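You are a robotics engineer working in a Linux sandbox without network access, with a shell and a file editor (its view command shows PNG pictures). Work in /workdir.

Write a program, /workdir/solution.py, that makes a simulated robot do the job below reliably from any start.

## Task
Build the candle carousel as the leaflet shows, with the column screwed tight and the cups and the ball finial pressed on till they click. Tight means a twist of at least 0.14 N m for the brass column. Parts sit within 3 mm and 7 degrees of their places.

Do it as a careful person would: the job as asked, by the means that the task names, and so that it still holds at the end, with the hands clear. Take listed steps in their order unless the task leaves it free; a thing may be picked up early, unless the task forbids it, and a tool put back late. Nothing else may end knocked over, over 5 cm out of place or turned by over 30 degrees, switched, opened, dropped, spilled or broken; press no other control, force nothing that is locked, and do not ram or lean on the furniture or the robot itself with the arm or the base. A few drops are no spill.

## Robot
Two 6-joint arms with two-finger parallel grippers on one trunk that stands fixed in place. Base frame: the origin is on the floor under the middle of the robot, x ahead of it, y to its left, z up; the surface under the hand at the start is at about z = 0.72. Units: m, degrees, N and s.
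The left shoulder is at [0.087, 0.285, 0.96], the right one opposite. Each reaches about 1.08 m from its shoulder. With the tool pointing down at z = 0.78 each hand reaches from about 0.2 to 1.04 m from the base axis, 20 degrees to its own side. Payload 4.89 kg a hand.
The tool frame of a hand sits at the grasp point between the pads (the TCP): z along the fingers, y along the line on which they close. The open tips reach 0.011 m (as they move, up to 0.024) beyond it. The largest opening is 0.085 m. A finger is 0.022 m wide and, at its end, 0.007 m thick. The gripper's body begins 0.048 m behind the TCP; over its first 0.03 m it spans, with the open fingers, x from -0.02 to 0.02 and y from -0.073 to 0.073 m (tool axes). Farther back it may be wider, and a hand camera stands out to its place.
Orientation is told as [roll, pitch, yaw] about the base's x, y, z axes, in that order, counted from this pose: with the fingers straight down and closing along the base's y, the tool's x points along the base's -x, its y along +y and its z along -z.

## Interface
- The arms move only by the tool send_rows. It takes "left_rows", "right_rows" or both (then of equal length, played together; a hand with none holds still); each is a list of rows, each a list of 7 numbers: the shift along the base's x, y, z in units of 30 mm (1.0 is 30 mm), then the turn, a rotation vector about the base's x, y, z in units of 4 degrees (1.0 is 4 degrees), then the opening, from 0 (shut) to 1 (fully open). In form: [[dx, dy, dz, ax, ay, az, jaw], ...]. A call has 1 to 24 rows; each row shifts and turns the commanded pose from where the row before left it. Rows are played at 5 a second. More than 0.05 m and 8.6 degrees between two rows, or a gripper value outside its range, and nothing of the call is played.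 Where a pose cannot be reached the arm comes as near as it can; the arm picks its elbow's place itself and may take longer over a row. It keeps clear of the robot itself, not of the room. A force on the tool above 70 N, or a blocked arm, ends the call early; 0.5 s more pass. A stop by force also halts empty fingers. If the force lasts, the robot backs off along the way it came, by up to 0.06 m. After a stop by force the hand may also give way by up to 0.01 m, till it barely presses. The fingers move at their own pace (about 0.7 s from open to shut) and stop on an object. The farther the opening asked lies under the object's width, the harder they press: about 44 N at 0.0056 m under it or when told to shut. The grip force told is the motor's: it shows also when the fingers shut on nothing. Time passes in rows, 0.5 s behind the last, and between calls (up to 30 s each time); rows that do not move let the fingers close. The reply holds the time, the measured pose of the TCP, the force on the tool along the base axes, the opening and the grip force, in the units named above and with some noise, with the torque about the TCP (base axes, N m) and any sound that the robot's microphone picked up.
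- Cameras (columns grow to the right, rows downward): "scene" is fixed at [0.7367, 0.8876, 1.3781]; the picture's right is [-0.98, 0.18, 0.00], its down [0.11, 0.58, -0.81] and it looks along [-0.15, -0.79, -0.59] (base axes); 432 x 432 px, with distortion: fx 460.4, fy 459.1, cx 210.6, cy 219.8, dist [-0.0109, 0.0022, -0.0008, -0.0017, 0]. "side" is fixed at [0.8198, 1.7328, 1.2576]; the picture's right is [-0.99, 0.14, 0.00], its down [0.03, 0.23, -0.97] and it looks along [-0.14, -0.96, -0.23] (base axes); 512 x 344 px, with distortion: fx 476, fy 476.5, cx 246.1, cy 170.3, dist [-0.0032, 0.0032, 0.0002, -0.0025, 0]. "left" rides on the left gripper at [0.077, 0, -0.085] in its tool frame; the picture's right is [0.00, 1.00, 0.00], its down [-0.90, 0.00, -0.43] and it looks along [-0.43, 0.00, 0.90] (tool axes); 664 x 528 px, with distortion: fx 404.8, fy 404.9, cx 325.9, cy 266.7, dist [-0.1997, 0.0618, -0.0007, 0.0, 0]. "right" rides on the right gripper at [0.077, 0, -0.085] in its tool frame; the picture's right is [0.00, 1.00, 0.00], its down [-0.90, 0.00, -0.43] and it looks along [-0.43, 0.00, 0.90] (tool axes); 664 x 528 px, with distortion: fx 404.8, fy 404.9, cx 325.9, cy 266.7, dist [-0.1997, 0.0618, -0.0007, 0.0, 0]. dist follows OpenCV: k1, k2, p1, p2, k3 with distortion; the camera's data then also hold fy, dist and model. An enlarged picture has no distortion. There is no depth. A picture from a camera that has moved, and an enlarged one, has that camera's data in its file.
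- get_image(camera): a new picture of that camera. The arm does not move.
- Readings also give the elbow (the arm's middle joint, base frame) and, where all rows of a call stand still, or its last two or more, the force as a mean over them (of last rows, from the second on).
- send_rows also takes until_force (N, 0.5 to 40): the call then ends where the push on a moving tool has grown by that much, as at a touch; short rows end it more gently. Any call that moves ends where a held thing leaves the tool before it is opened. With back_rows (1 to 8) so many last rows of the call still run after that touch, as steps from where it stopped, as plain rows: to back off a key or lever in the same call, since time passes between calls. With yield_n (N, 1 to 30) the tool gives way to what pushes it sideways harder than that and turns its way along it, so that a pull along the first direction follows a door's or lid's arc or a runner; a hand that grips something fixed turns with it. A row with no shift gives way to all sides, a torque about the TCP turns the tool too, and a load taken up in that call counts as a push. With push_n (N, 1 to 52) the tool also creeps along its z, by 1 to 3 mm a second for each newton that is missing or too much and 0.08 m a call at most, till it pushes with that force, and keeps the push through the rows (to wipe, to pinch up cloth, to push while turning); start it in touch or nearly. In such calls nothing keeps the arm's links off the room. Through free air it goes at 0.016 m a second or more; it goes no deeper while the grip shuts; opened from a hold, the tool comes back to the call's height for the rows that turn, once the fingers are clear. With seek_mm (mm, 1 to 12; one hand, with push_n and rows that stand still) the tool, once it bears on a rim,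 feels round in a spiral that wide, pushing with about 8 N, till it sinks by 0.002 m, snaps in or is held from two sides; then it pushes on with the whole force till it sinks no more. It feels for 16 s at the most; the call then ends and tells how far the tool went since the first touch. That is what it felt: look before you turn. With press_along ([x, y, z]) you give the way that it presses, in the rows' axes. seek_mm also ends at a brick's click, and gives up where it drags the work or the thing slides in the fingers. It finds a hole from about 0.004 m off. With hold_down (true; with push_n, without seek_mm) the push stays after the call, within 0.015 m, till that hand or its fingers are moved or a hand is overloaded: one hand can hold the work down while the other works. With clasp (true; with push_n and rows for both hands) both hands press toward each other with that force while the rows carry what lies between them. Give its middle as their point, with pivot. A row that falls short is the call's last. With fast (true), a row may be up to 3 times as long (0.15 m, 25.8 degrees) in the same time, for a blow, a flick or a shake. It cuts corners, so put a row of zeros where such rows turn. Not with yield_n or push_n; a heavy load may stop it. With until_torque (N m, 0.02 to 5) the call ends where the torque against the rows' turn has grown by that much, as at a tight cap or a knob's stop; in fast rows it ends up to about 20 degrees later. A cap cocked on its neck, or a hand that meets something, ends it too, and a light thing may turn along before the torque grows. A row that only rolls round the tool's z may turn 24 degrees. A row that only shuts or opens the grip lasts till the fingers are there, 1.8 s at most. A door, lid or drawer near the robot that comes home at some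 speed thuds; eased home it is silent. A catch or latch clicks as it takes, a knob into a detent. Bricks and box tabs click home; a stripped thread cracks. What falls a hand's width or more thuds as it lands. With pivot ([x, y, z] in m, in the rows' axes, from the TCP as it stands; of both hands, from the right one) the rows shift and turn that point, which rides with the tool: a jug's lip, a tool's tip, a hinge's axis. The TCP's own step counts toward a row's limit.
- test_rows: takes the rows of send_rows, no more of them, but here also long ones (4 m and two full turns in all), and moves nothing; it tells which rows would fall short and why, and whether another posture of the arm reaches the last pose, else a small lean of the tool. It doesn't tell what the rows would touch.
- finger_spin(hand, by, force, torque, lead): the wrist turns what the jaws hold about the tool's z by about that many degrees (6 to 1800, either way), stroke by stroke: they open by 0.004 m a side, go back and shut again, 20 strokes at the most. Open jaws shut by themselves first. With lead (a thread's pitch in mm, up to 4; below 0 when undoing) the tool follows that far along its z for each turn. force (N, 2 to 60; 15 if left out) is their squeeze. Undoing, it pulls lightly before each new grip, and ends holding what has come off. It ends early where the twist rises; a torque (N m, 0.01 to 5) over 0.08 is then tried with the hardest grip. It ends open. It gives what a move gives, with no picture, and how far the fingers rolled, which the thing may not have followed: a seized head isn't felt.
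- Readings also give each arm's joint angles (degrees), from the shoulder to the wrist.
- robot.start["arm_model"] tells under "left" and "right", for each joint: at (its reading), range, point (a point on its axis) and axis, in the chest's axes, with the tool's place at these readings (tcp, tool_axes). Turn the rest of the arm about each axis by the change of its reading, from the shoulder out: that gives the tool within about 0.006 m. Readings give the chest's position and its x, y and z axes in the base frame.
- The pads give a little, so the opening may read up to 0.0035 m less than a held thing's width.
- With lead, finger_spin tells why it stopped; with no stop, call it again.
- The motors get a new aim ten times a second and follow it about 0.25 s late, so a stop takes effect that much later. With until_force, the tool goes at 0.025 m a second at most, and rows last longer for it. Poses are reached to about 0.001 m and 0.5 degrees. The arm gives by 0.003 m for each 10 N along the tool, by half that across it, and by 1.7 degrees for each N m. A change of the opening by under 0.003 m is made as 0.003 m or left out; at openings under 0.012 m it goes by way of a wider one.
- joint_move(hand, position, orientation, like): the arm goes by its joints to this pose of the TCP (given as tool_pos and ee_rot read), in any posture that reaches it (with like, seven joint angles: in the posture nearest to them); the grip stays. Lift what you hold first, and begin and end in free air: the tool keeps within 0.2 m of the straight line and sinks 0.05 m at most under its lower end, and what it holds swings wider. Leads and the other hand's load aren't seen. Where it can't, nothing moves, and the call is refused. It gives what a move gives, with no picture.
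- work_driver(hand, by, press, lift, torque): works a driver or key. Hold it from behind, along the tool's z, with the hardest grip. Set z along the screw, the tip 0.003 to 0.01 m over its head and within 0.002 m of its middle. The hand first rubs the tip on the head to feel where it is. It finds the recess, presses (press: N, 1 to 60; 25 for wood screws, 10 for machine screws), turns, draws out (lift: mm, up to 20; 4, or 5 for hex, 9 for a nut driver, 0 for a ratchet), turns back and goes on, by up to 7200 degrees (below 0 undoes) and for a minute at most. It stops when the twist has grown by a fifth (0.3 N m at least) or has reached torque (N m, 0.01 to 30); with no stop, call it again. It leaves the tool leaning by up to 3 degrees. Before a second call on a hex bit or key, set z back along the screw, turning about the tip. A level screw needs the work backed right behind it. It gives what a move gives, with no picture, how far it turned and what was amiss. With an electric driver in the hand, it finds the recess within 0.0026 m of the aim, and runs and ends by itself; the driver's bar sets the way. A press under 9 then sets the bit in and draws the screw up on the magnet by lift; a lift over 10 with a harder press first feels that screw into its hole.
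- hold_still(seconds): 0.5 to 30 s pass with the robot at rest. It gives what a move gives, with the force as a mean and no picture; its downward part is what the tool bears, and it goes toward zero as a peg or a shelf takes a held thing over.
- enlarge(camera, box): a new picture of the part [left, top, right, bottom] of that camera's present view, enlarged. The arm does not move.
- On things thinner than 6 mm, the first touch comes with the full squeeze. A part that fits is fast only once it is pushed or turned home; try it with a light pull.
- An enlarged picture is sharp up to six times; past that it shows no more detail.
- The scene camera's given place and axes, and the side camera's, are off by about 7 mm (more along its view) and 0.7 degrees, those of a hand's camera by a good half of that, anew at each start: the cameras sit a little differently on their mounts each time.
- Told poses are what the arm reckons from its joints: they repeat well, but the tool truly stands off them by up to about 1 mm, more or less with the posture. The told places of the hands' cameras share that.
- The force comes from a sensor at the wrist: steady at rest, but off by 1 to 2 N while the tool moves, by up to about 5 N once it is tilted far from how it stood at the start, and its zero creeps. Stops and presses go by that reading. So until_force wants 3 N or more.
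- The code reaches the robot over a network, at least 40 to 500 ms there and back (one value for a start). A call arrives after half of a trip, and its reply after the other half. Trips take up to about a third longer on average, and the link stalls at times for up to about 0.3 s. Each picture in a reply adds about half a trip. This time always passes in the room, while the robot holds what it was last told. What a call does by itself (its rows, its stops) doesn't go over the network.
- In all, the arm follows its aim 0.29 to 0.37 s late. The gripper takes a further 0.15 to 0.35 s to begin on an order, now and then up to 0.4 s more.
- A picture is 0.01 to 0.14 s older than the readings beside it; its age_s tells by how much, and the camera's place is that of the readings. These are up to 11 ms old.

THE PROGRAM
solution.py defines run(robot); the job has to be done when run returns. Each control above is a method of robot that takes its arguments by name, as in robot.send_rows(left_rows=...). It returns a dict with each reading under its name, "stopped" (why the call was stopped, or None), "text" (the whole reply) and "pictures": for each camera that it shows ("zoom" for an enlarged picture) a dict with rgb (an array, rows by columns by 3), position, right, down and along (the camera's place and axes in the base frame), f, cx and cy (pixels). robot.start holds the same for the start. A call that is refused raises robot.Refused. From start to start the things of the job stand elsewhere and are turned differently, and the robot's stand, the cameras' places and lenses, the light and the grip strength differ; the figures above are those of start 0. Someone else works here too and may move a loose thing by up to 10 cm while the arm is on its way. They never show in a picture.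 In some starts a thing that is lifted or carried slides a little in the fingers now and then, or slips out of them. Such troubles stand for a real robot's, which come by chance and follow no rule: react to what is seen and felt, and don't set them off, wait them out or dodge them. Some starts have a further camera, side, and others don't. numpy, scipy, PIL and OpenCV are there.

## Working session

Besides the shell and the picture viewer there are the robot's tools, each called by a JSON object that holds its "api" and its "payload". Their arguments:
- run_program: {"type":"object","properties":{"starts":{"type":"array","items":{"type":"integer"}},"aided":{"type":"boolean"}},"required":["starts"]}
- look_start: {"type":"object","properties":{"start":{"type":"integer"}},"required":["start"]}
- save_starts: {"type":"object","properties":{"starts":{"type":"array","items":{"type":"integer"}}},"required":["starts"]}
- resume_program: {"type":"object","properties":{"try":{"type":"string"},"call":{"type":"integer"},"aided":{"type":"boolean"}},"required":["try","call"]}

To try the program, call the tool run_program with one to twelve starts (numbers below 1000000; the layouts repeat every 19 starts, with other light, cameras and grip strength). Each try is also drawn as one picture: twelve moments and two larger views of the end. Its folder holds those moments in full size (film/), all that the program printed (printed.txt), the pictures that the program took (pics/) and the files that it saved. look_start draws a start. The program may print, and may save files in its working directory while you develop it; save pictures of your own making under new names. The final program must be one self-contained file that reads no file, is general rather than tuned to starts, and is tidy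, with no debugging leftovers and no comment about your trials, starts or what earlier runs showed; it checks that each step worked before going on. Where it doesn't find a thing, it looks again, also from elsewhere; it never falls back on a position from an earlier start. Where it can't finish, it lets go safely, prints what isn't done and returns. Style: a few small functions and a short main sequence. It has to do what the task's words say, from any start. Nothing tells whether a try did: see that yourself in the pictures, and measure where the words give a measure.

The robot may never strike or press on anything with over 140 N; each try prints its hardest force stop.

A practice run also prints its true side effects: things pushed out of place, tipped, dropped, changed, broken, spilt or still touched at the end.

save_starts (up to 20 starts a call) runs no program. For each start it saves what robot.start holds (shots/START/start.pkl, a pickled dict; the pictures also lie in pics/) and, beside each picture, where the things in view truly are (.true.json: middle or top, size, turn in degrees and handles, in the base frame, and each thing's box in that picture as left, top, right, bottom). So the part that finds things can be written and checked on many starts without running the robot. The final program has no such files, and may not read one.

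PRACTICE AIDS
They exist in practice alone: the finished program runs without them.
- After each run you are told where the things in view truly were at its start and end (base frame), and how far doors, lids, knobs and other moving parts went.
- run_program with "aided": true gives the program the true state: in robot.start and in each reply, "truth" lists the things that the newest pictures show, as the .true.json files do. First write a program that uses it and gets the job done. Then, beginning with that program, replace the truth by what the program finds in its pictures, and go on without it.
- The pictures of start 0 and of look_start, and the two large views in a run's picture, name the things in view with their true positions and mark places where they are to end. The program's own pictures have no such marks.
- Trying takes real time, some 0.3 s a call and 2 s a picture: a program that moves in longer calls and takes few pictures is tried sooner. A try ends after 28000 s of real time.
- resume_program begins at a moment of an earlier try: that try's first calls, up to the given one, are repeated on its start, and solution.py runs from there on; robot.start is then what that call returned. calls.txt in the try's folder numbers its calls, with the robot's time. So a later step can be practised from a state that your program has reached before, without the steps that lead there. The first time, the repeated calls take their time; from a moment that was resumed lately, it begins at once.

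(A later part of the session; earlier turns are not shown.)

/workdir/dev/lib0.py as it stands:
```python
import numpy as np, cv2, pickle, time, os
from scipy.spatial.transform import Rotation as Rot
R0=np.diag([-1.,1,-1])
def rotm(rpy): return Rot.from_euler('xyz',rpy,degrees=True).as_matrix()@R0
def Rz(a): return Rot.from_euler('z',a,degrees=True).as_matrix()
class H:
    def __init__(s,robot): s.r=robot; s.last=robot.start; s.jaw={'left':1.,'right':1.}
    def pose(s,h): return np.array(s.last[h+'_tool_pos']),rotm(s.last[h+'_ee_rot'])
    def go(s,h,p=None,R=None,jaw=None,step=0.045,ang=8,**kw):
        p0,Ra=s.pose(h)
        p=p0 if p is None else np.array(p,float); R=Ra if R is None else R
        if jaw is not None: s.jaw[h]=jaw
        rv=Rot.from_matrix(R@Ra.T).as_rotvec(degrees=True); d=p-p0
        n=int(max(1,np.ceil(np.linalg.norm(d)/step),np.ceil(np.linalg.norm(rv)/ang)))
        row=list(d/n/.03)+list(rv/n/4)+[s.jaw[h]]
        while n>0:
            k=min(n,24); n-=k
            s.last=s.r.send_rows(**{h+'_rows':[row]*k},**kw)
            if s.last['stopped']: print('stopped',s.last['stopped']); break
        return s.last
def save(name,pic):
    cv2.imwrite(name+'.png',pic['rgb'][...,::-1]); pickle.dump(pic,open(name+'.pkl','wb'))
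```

{"api": "run_program", "payload": {"starts": [0]}}

```text
start 0: the program ran to its end; ended at 50 s after 53 calls; force stops 0; side effects: none; picture: runs/003_start0/film.png
truly, at the start (base frame, m): carousel base middle [0.65, 0.071, 0.737], turned -134.0 degrees; chime candle middle [0.927, 0.238, 0.771], turned -130.0 degrees; chime candle middle [0.891, 0.196, 0.771], turned -130.0 degrees; chime candle middle [0.855, 0.153, 0.771], turned -130.0 degrees; chime candle middle [0.818, 0.11, 0.771], turned -130.0 degrees; fan hub middle [0.689, 0.253, 0.737], turned -55.0 degrees; fan vane middle [0.481, -0.019, 0.752], turned -45.0 degrees; fan vane middle [0.438, -0.063, 0.752], turned -45.0 degrees; fan vane middle [0.394, -0.107, 0.752], turned -45.0 degrees; fan vane middle [0.578, -0.078, 0.731], turned 11.0 degrees; fan vane middle [0.387, -0.206, 0.727], turned 98.0 degrees; fan vane middle [0.473, -0.186, 0.752], turned -45.0 degrees; brass column middle [0.81, 0.33, 0.812], turned -130.0 degrees; candle cup middle [0.918, 0.336, 0.735], turned 137.0 degrees; candle cup middle [0.839, 0.24, 0.743], turned -130.0 degrees; candle cup middle [0.802, 0.198, 0.743], turned -130.0 degrees
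truly, at the end (base frame, m): carousel base middle [0.65, 0.071, 0.737], turned -134.0 degrees; chime candle middle [0.927, 0.238, 0.771], turned -130.0 degrees; chime candle middle [0.891, 0.196, 0.771], turned -130.0 degrees; chime candle middle [0.855, 0.153, 0.771], turned -130.0 degrees; chime candle middle [0.818, 0.11, 0.771], turned -130.0 degrees; fan hub middle [0.689, 0.253, 0.737], turned -55.0 degrees; fan vane middle [0.481, -0.019, 0.752], turned -45.0 degrees; fan vane middle [0.438, -0.063, 0.752], turned -45.0 degrees; fan vane middle [0.394, -0.107, 0.752], turned -45.0 degrees; fan vane middle [0.578, -0.078, 0.731], turned 11.0 degrees; fan vane middle [0.387, -0.206, 0.727], turned 98.0 degrees; fan vane middle [0.473, -0.186, 0.752], turned -45.0 degrees; brass column middle [0.81, 0.33, 0.812], turned -130.0 degrees; candle cup middle [0.918, 0.336, 0.735], turned 137.0 degrees; candle cup middle [0.839, 0.24, 0.743], turned -130.0 degrees; candle cup middle [0.802, 0.198, 0.743], turned -130.0 degrees
```

```bash
cd /workdir; cat > dev/mont.py <<'E'
import sys,cv2,numpy as np,os
def mont(files,out,cols=3,w=600,rot=False,label=True):
    ims=[]
    for f in files:
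        im=cv2.imread(f) if isinstance(f,str) else f
        if rot: im=im[::-1,::-1]
        s=min(w/im.shape[1],w*.8/im.shape[0]); im=cv2.resize(im,None,fx=s,fy=s,interpolation=cv2.INTER_AREA if s<1 else cv2.INTER_CUBIC)
        o=np.zeros((int(w*.8)+1,w+1,3),np.uint8); o[:im.shape[0],:im.shape[1]]=im
        if isinstance(f,str) and label: cv2.putText(o,os.path.basename(f)[:-4],(4,16),0,.5,(0,255,255),1)
        ims.append(o)
    while len(ims)%cols: ims.append(ims[0]*0)
    cv2.imwrite(out,np.vstack([np.hstack(ims[i:i+cols]) for i in range(0,len(ims),cols)]))
if __name__=='__main__':
    a=sys.argv
    mont(a[5:],a[1],int(a[2]),int(a[3]),a[4]=='1')
E
cd runs/003_start0; python3 ../../dev/mont.py ../../v/a.jpg 3 600 1 panel?.png; python3 ../../dev/mont.py ../../v/b.jpg 3 640 1 base.png base2.png finial.png hub.png column.png column_top.png column_bot.png cup.png candle.png;  python3 ../../dev/mont.py ../../v/c.jpg 3 640 1 vane*.png
```

```text
(no output)
```

View /workdir/v/a.jpg

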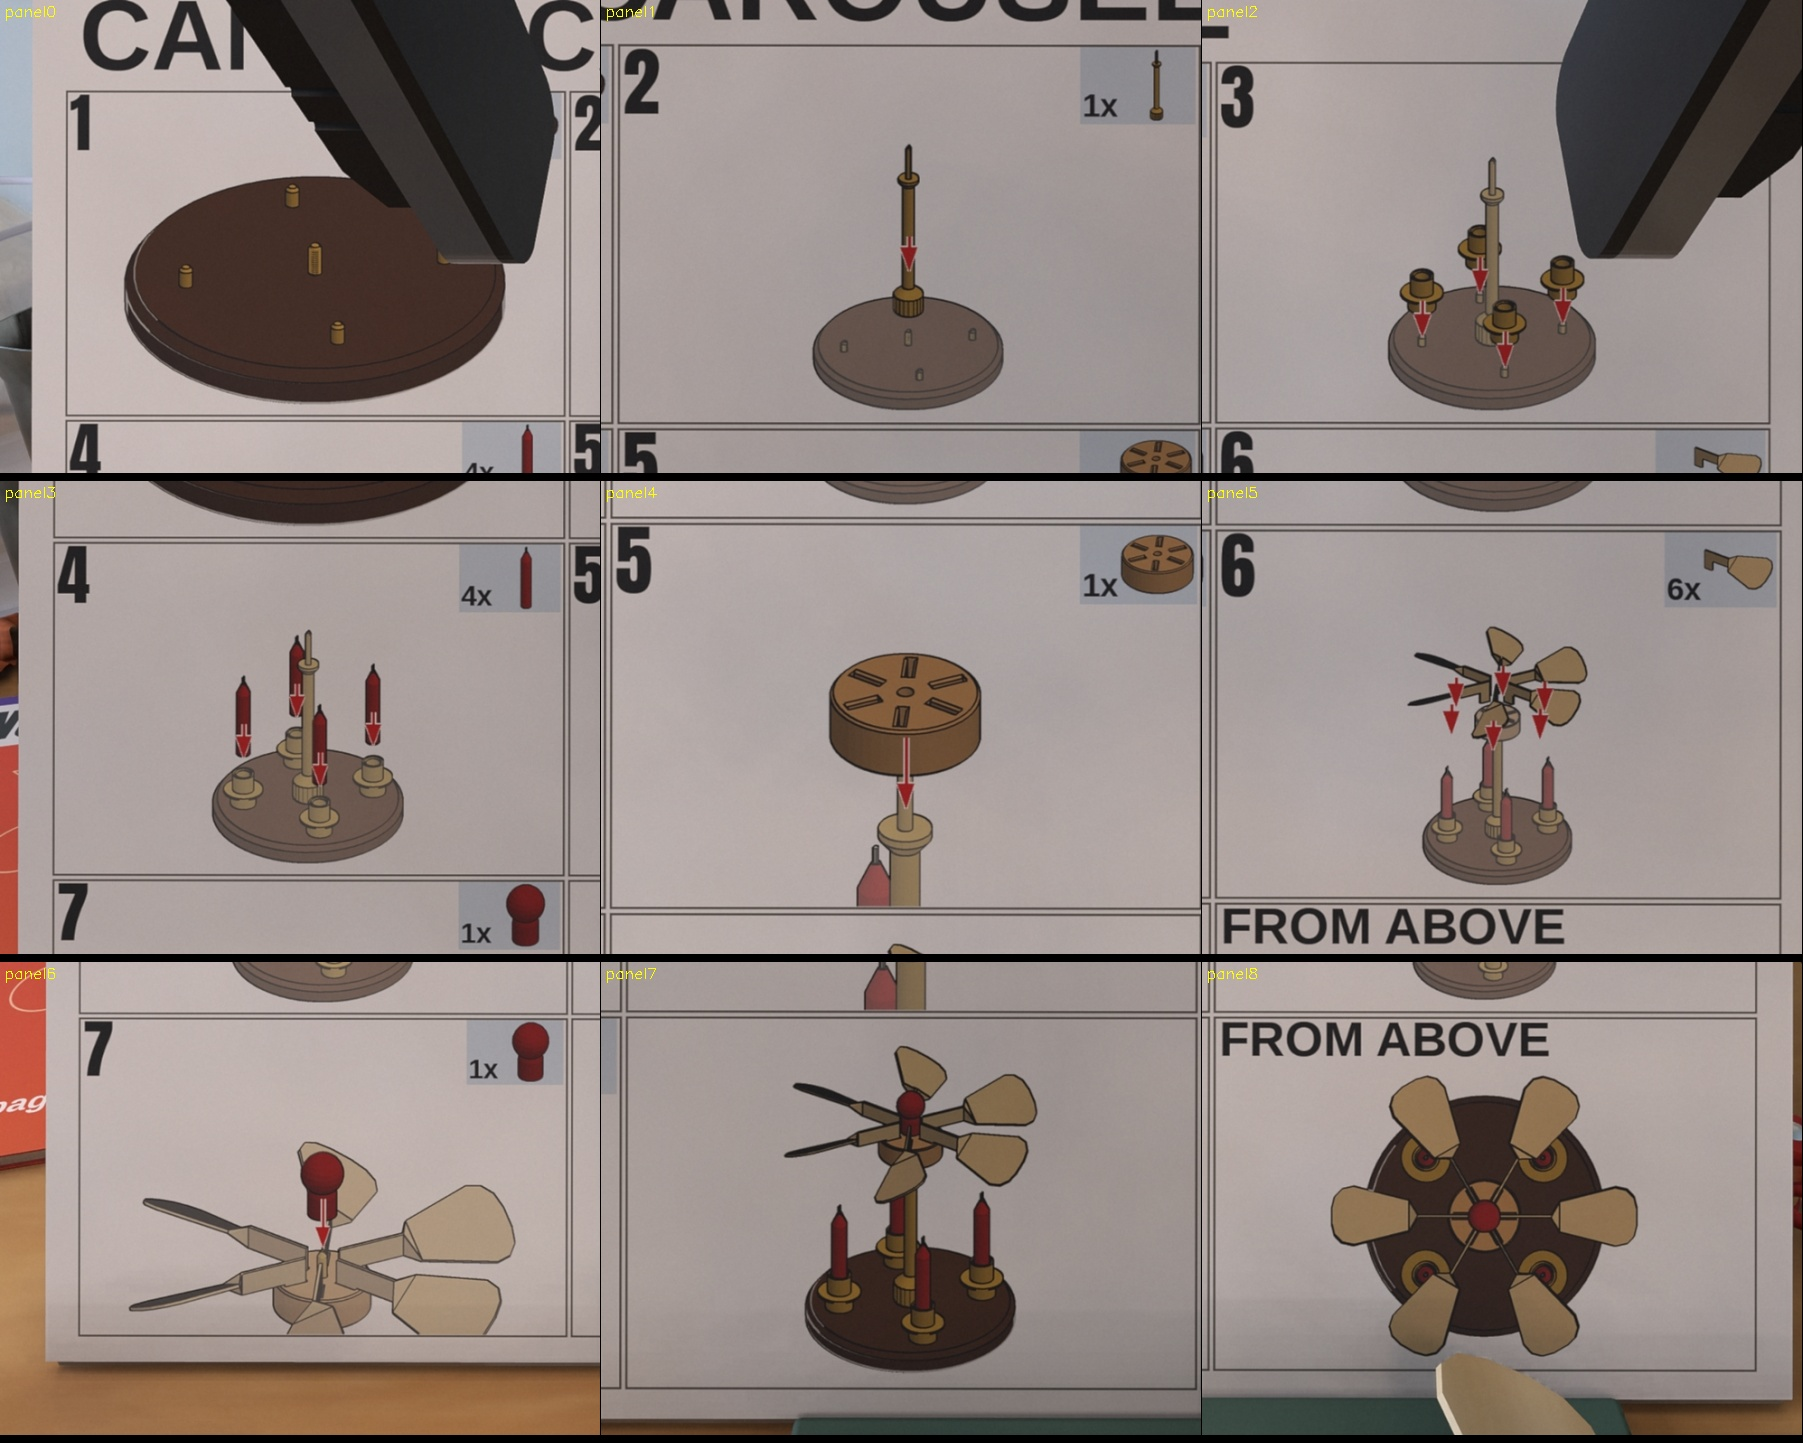

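View /workdir/v/b.jpg

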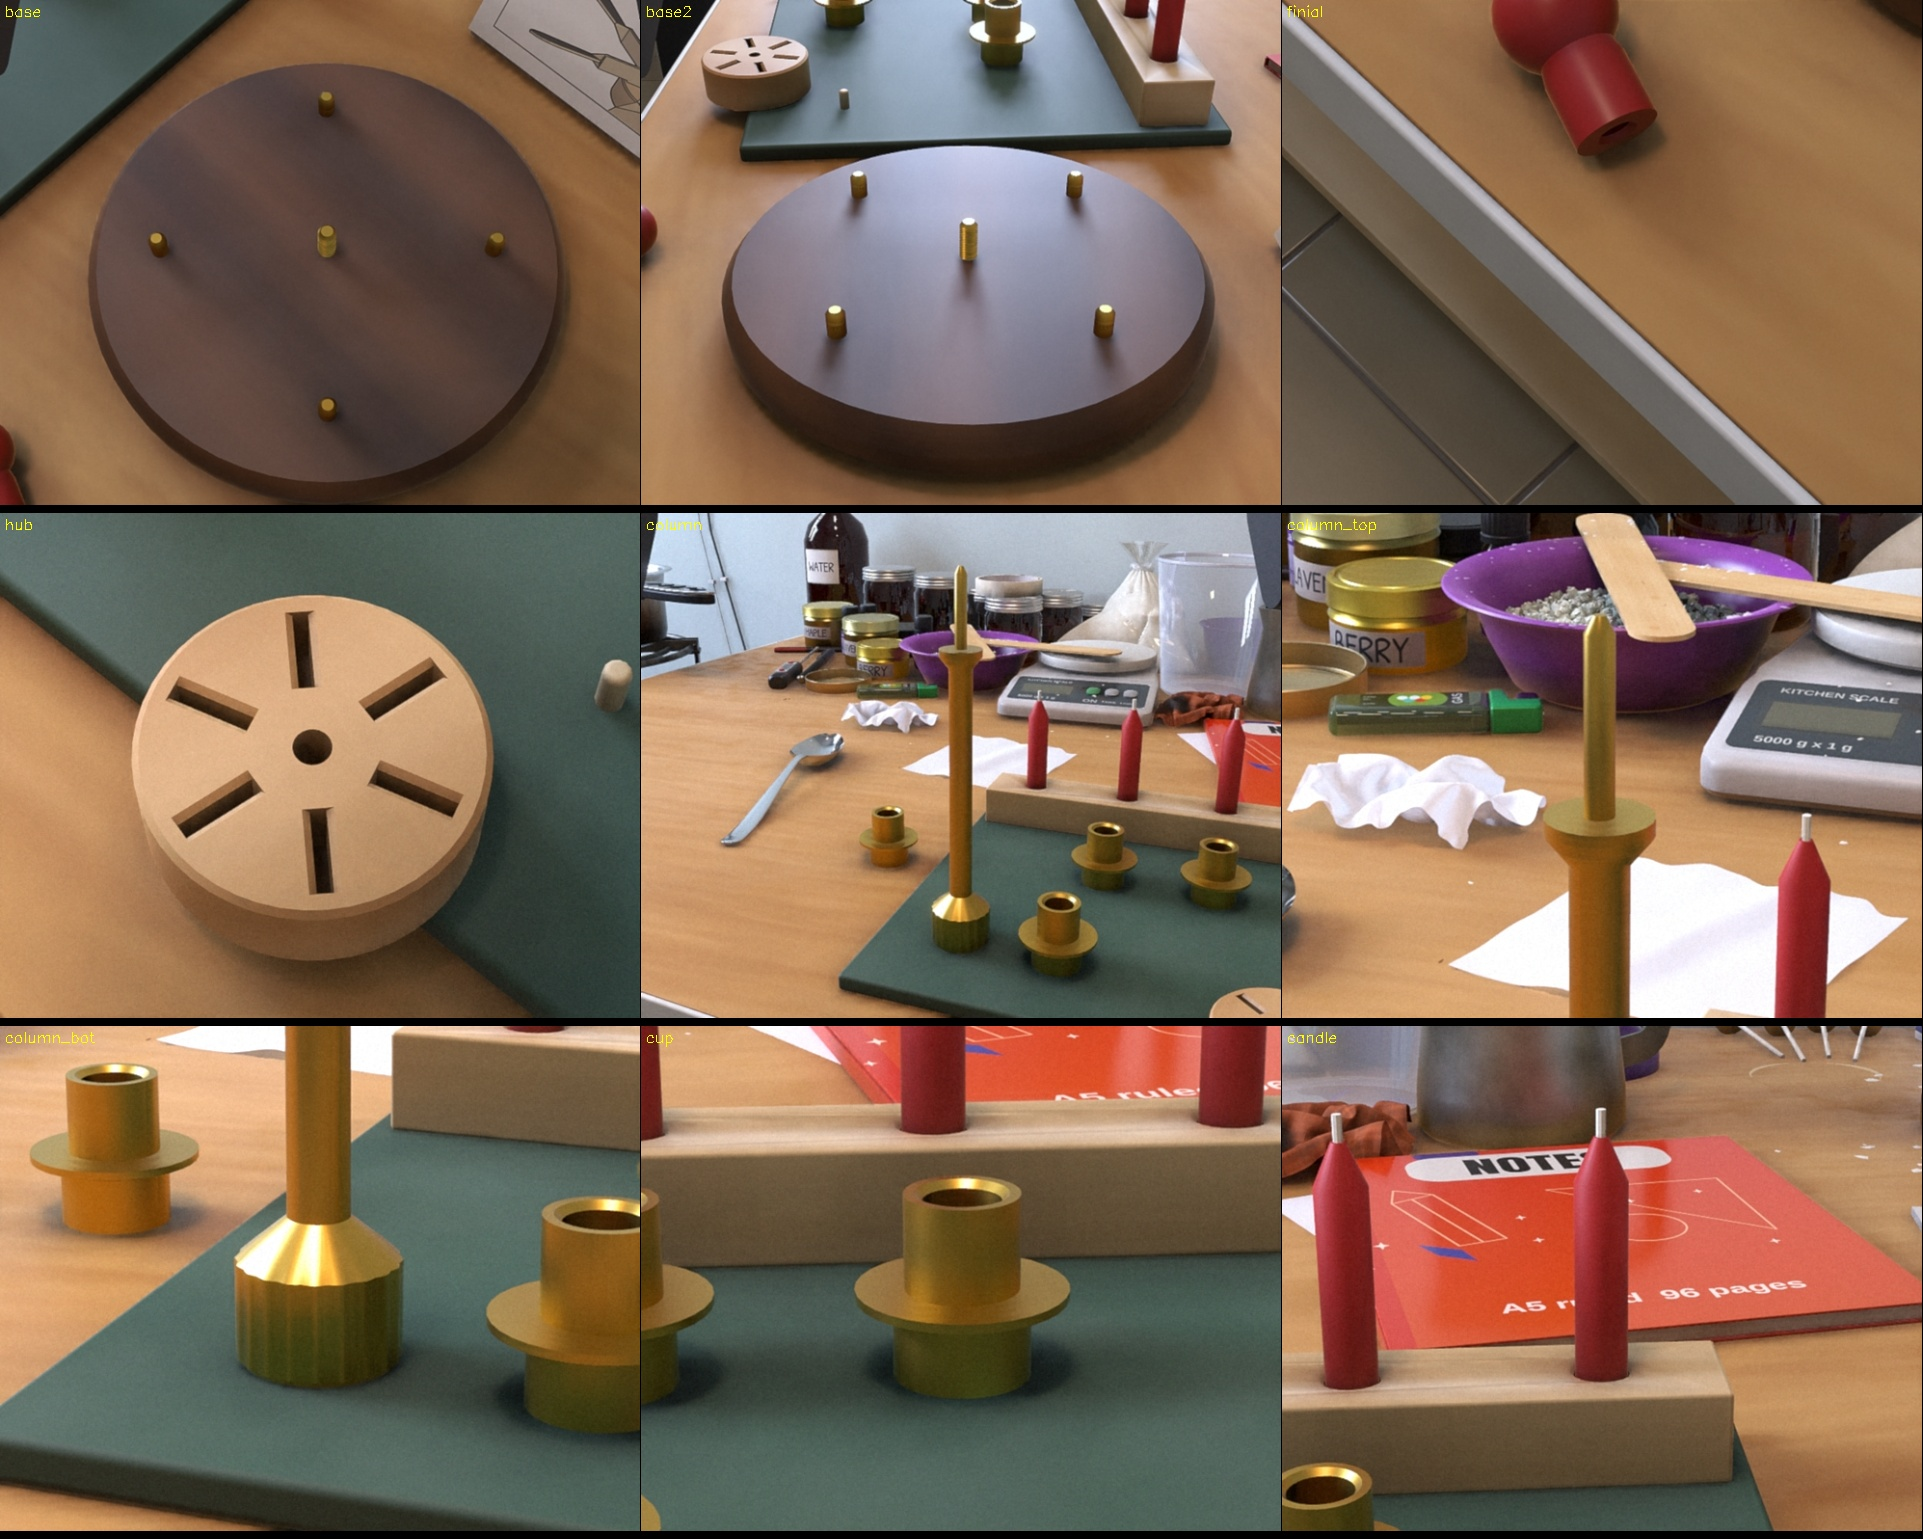

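View /workdir/v/c.jpg

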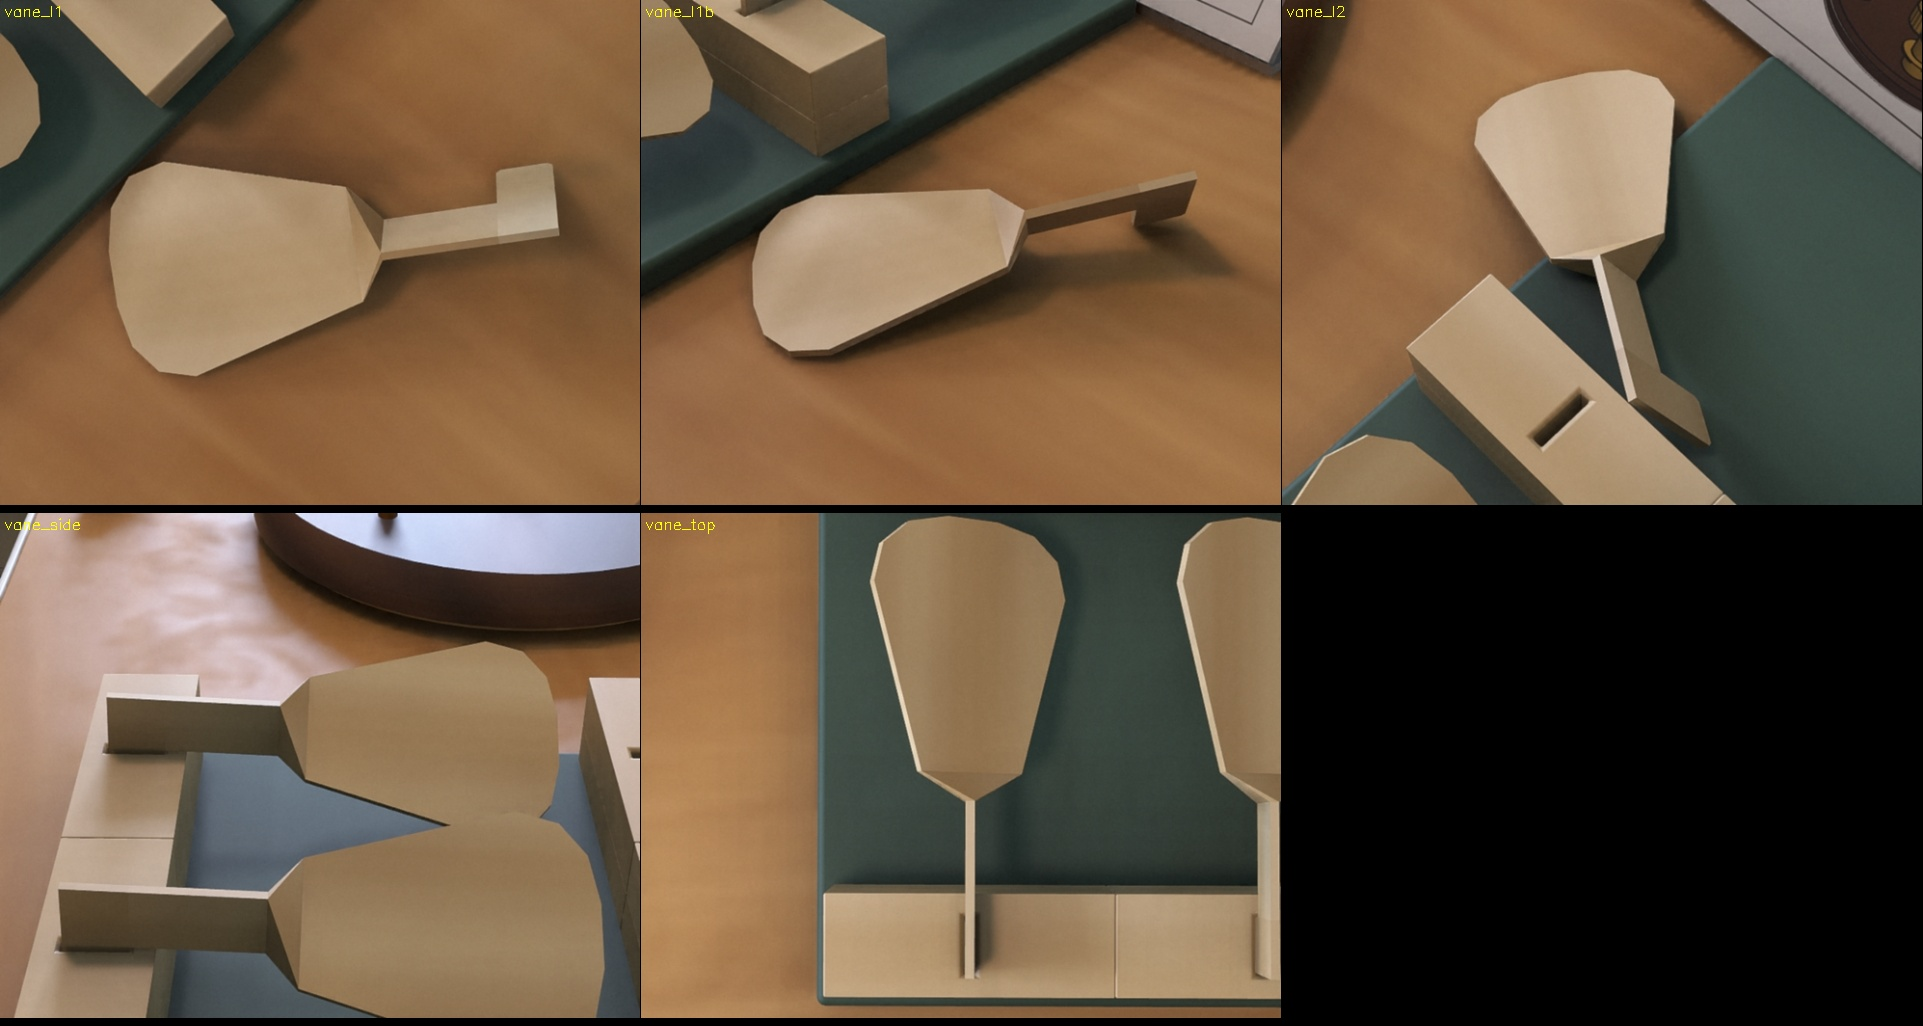

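```bash
cd /workdir; cat dev/lib0.py > solution.py; cat >> solution.py <<'E'
def proj(p,X):
    d=np.array(X)-p['position']; z=d@p['along']; x=d@p['right']/z; y=d@p['down']/z
    r2=x*x+y*y; k=1+p['dist'][0]*r2+p['dist'][1]*r2*r2
    return np.array([p['cx']+p['f']*x*k,p['cy']+p['f']*y*k]),z
def viewpose(X,yaw,pitch,dist,up=10):
    R=Rz(yaw)@Rot.from_euler('y',pitch,degrees=True).as_matrix()@R0
    a=np.radians(25.5-up)
    al=R@np.array([-np.sin(a),0,np.cos(a)]); c=np.array(X)-al*dist
    return c-R@np.array([.077,0,-.085]),R
def both(h,L,Rr):
    rows={}; n=1; D={}
    for hand,t in (('left',L),('right',Rr)):
        if t is None: continue
        p0,Ra=h.pose(hand); rv=Rot.from_matrix(t[1]@Ra.T).as_rotvec(degrees=True); d=t[0]-p0
        n=int(max(n,np.ceil(np.linalg.norm(d)/.048),np.ceil(np.linalg.norm(rv)/8.4))); D[hand]=(d,rv)
    h.last=h.r.send_rows(**{k+'_rows':[list(d/n/.03)+list(rv/n/4)+[1]]*n for k,(d,rv) in D.items()})
    if h.last['stopped']: print(h.last['stopped'])
def snap(h,hand,name,box):
    p=h.r.enlarge(camera=hand,box=[int(x) for x in box])['pictures']['zoom']
    p['reading']={k:v for k,v in h.last.items() if k.startswith(hand)}
    pickle.dump(p,open(name+'.pkl','wb'))
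def run(robot):
    h=H(robot); T=robot.start['truth']; t0=time.time()
    pickle.dump(robot.start,open('start.pkl','wb'))
    b=np.array([t for t in T if t['name']=='carousel base'][0]['centre'])
    yaw=[t for t in T if t['name']=='chime candle'][0]['yaw']+90
    F=Rz(yaw); P=lambda d,u,z=0:b+F@np.array([d,u,z])
    box=[110,0,550,350]
    both(h,viewpose(P(-.02,.36),yaw,15,.42),viewpose(P(-.02,-.34),yaw,15,.42))
    snap(h,'left','s3',box); snap(h,'right','s0',box)
    both(h,viewpose(P(-.02,.14),yaw,15,.42),None); snap(h,'left','s2',box)
    for hand in ('left','right'):
        if hand=='right':
            both(h,viewpose(P(-.02,.40),yaw,15,.42),viewpose(P(-.02,-.12),yaw,15,.42)); snap(h,'right','s1',box)
        for i,(dy,pitch,dist) in enumerate([(0,15,.27),(-50,-15,.27),(50,-15,.27)]):
            t=viewpose(P(0,0,.005),yaw+dy,pitch,dist)
            both(h,*((t,None) if hand=='left' else (None,t)))
            snap(h,hand,f'c_{hand}{i}',[326-165,195-131,326+165,195+131])
        snap(h,hand,f'f_{hand}',[90,150,570,528])
        t=viewpose(P(-.02,0),yaw,15,.42)
        if hand=='left': both(h,t,None)
    print(time.time()-t0)
E
```

```text
(no output)
```

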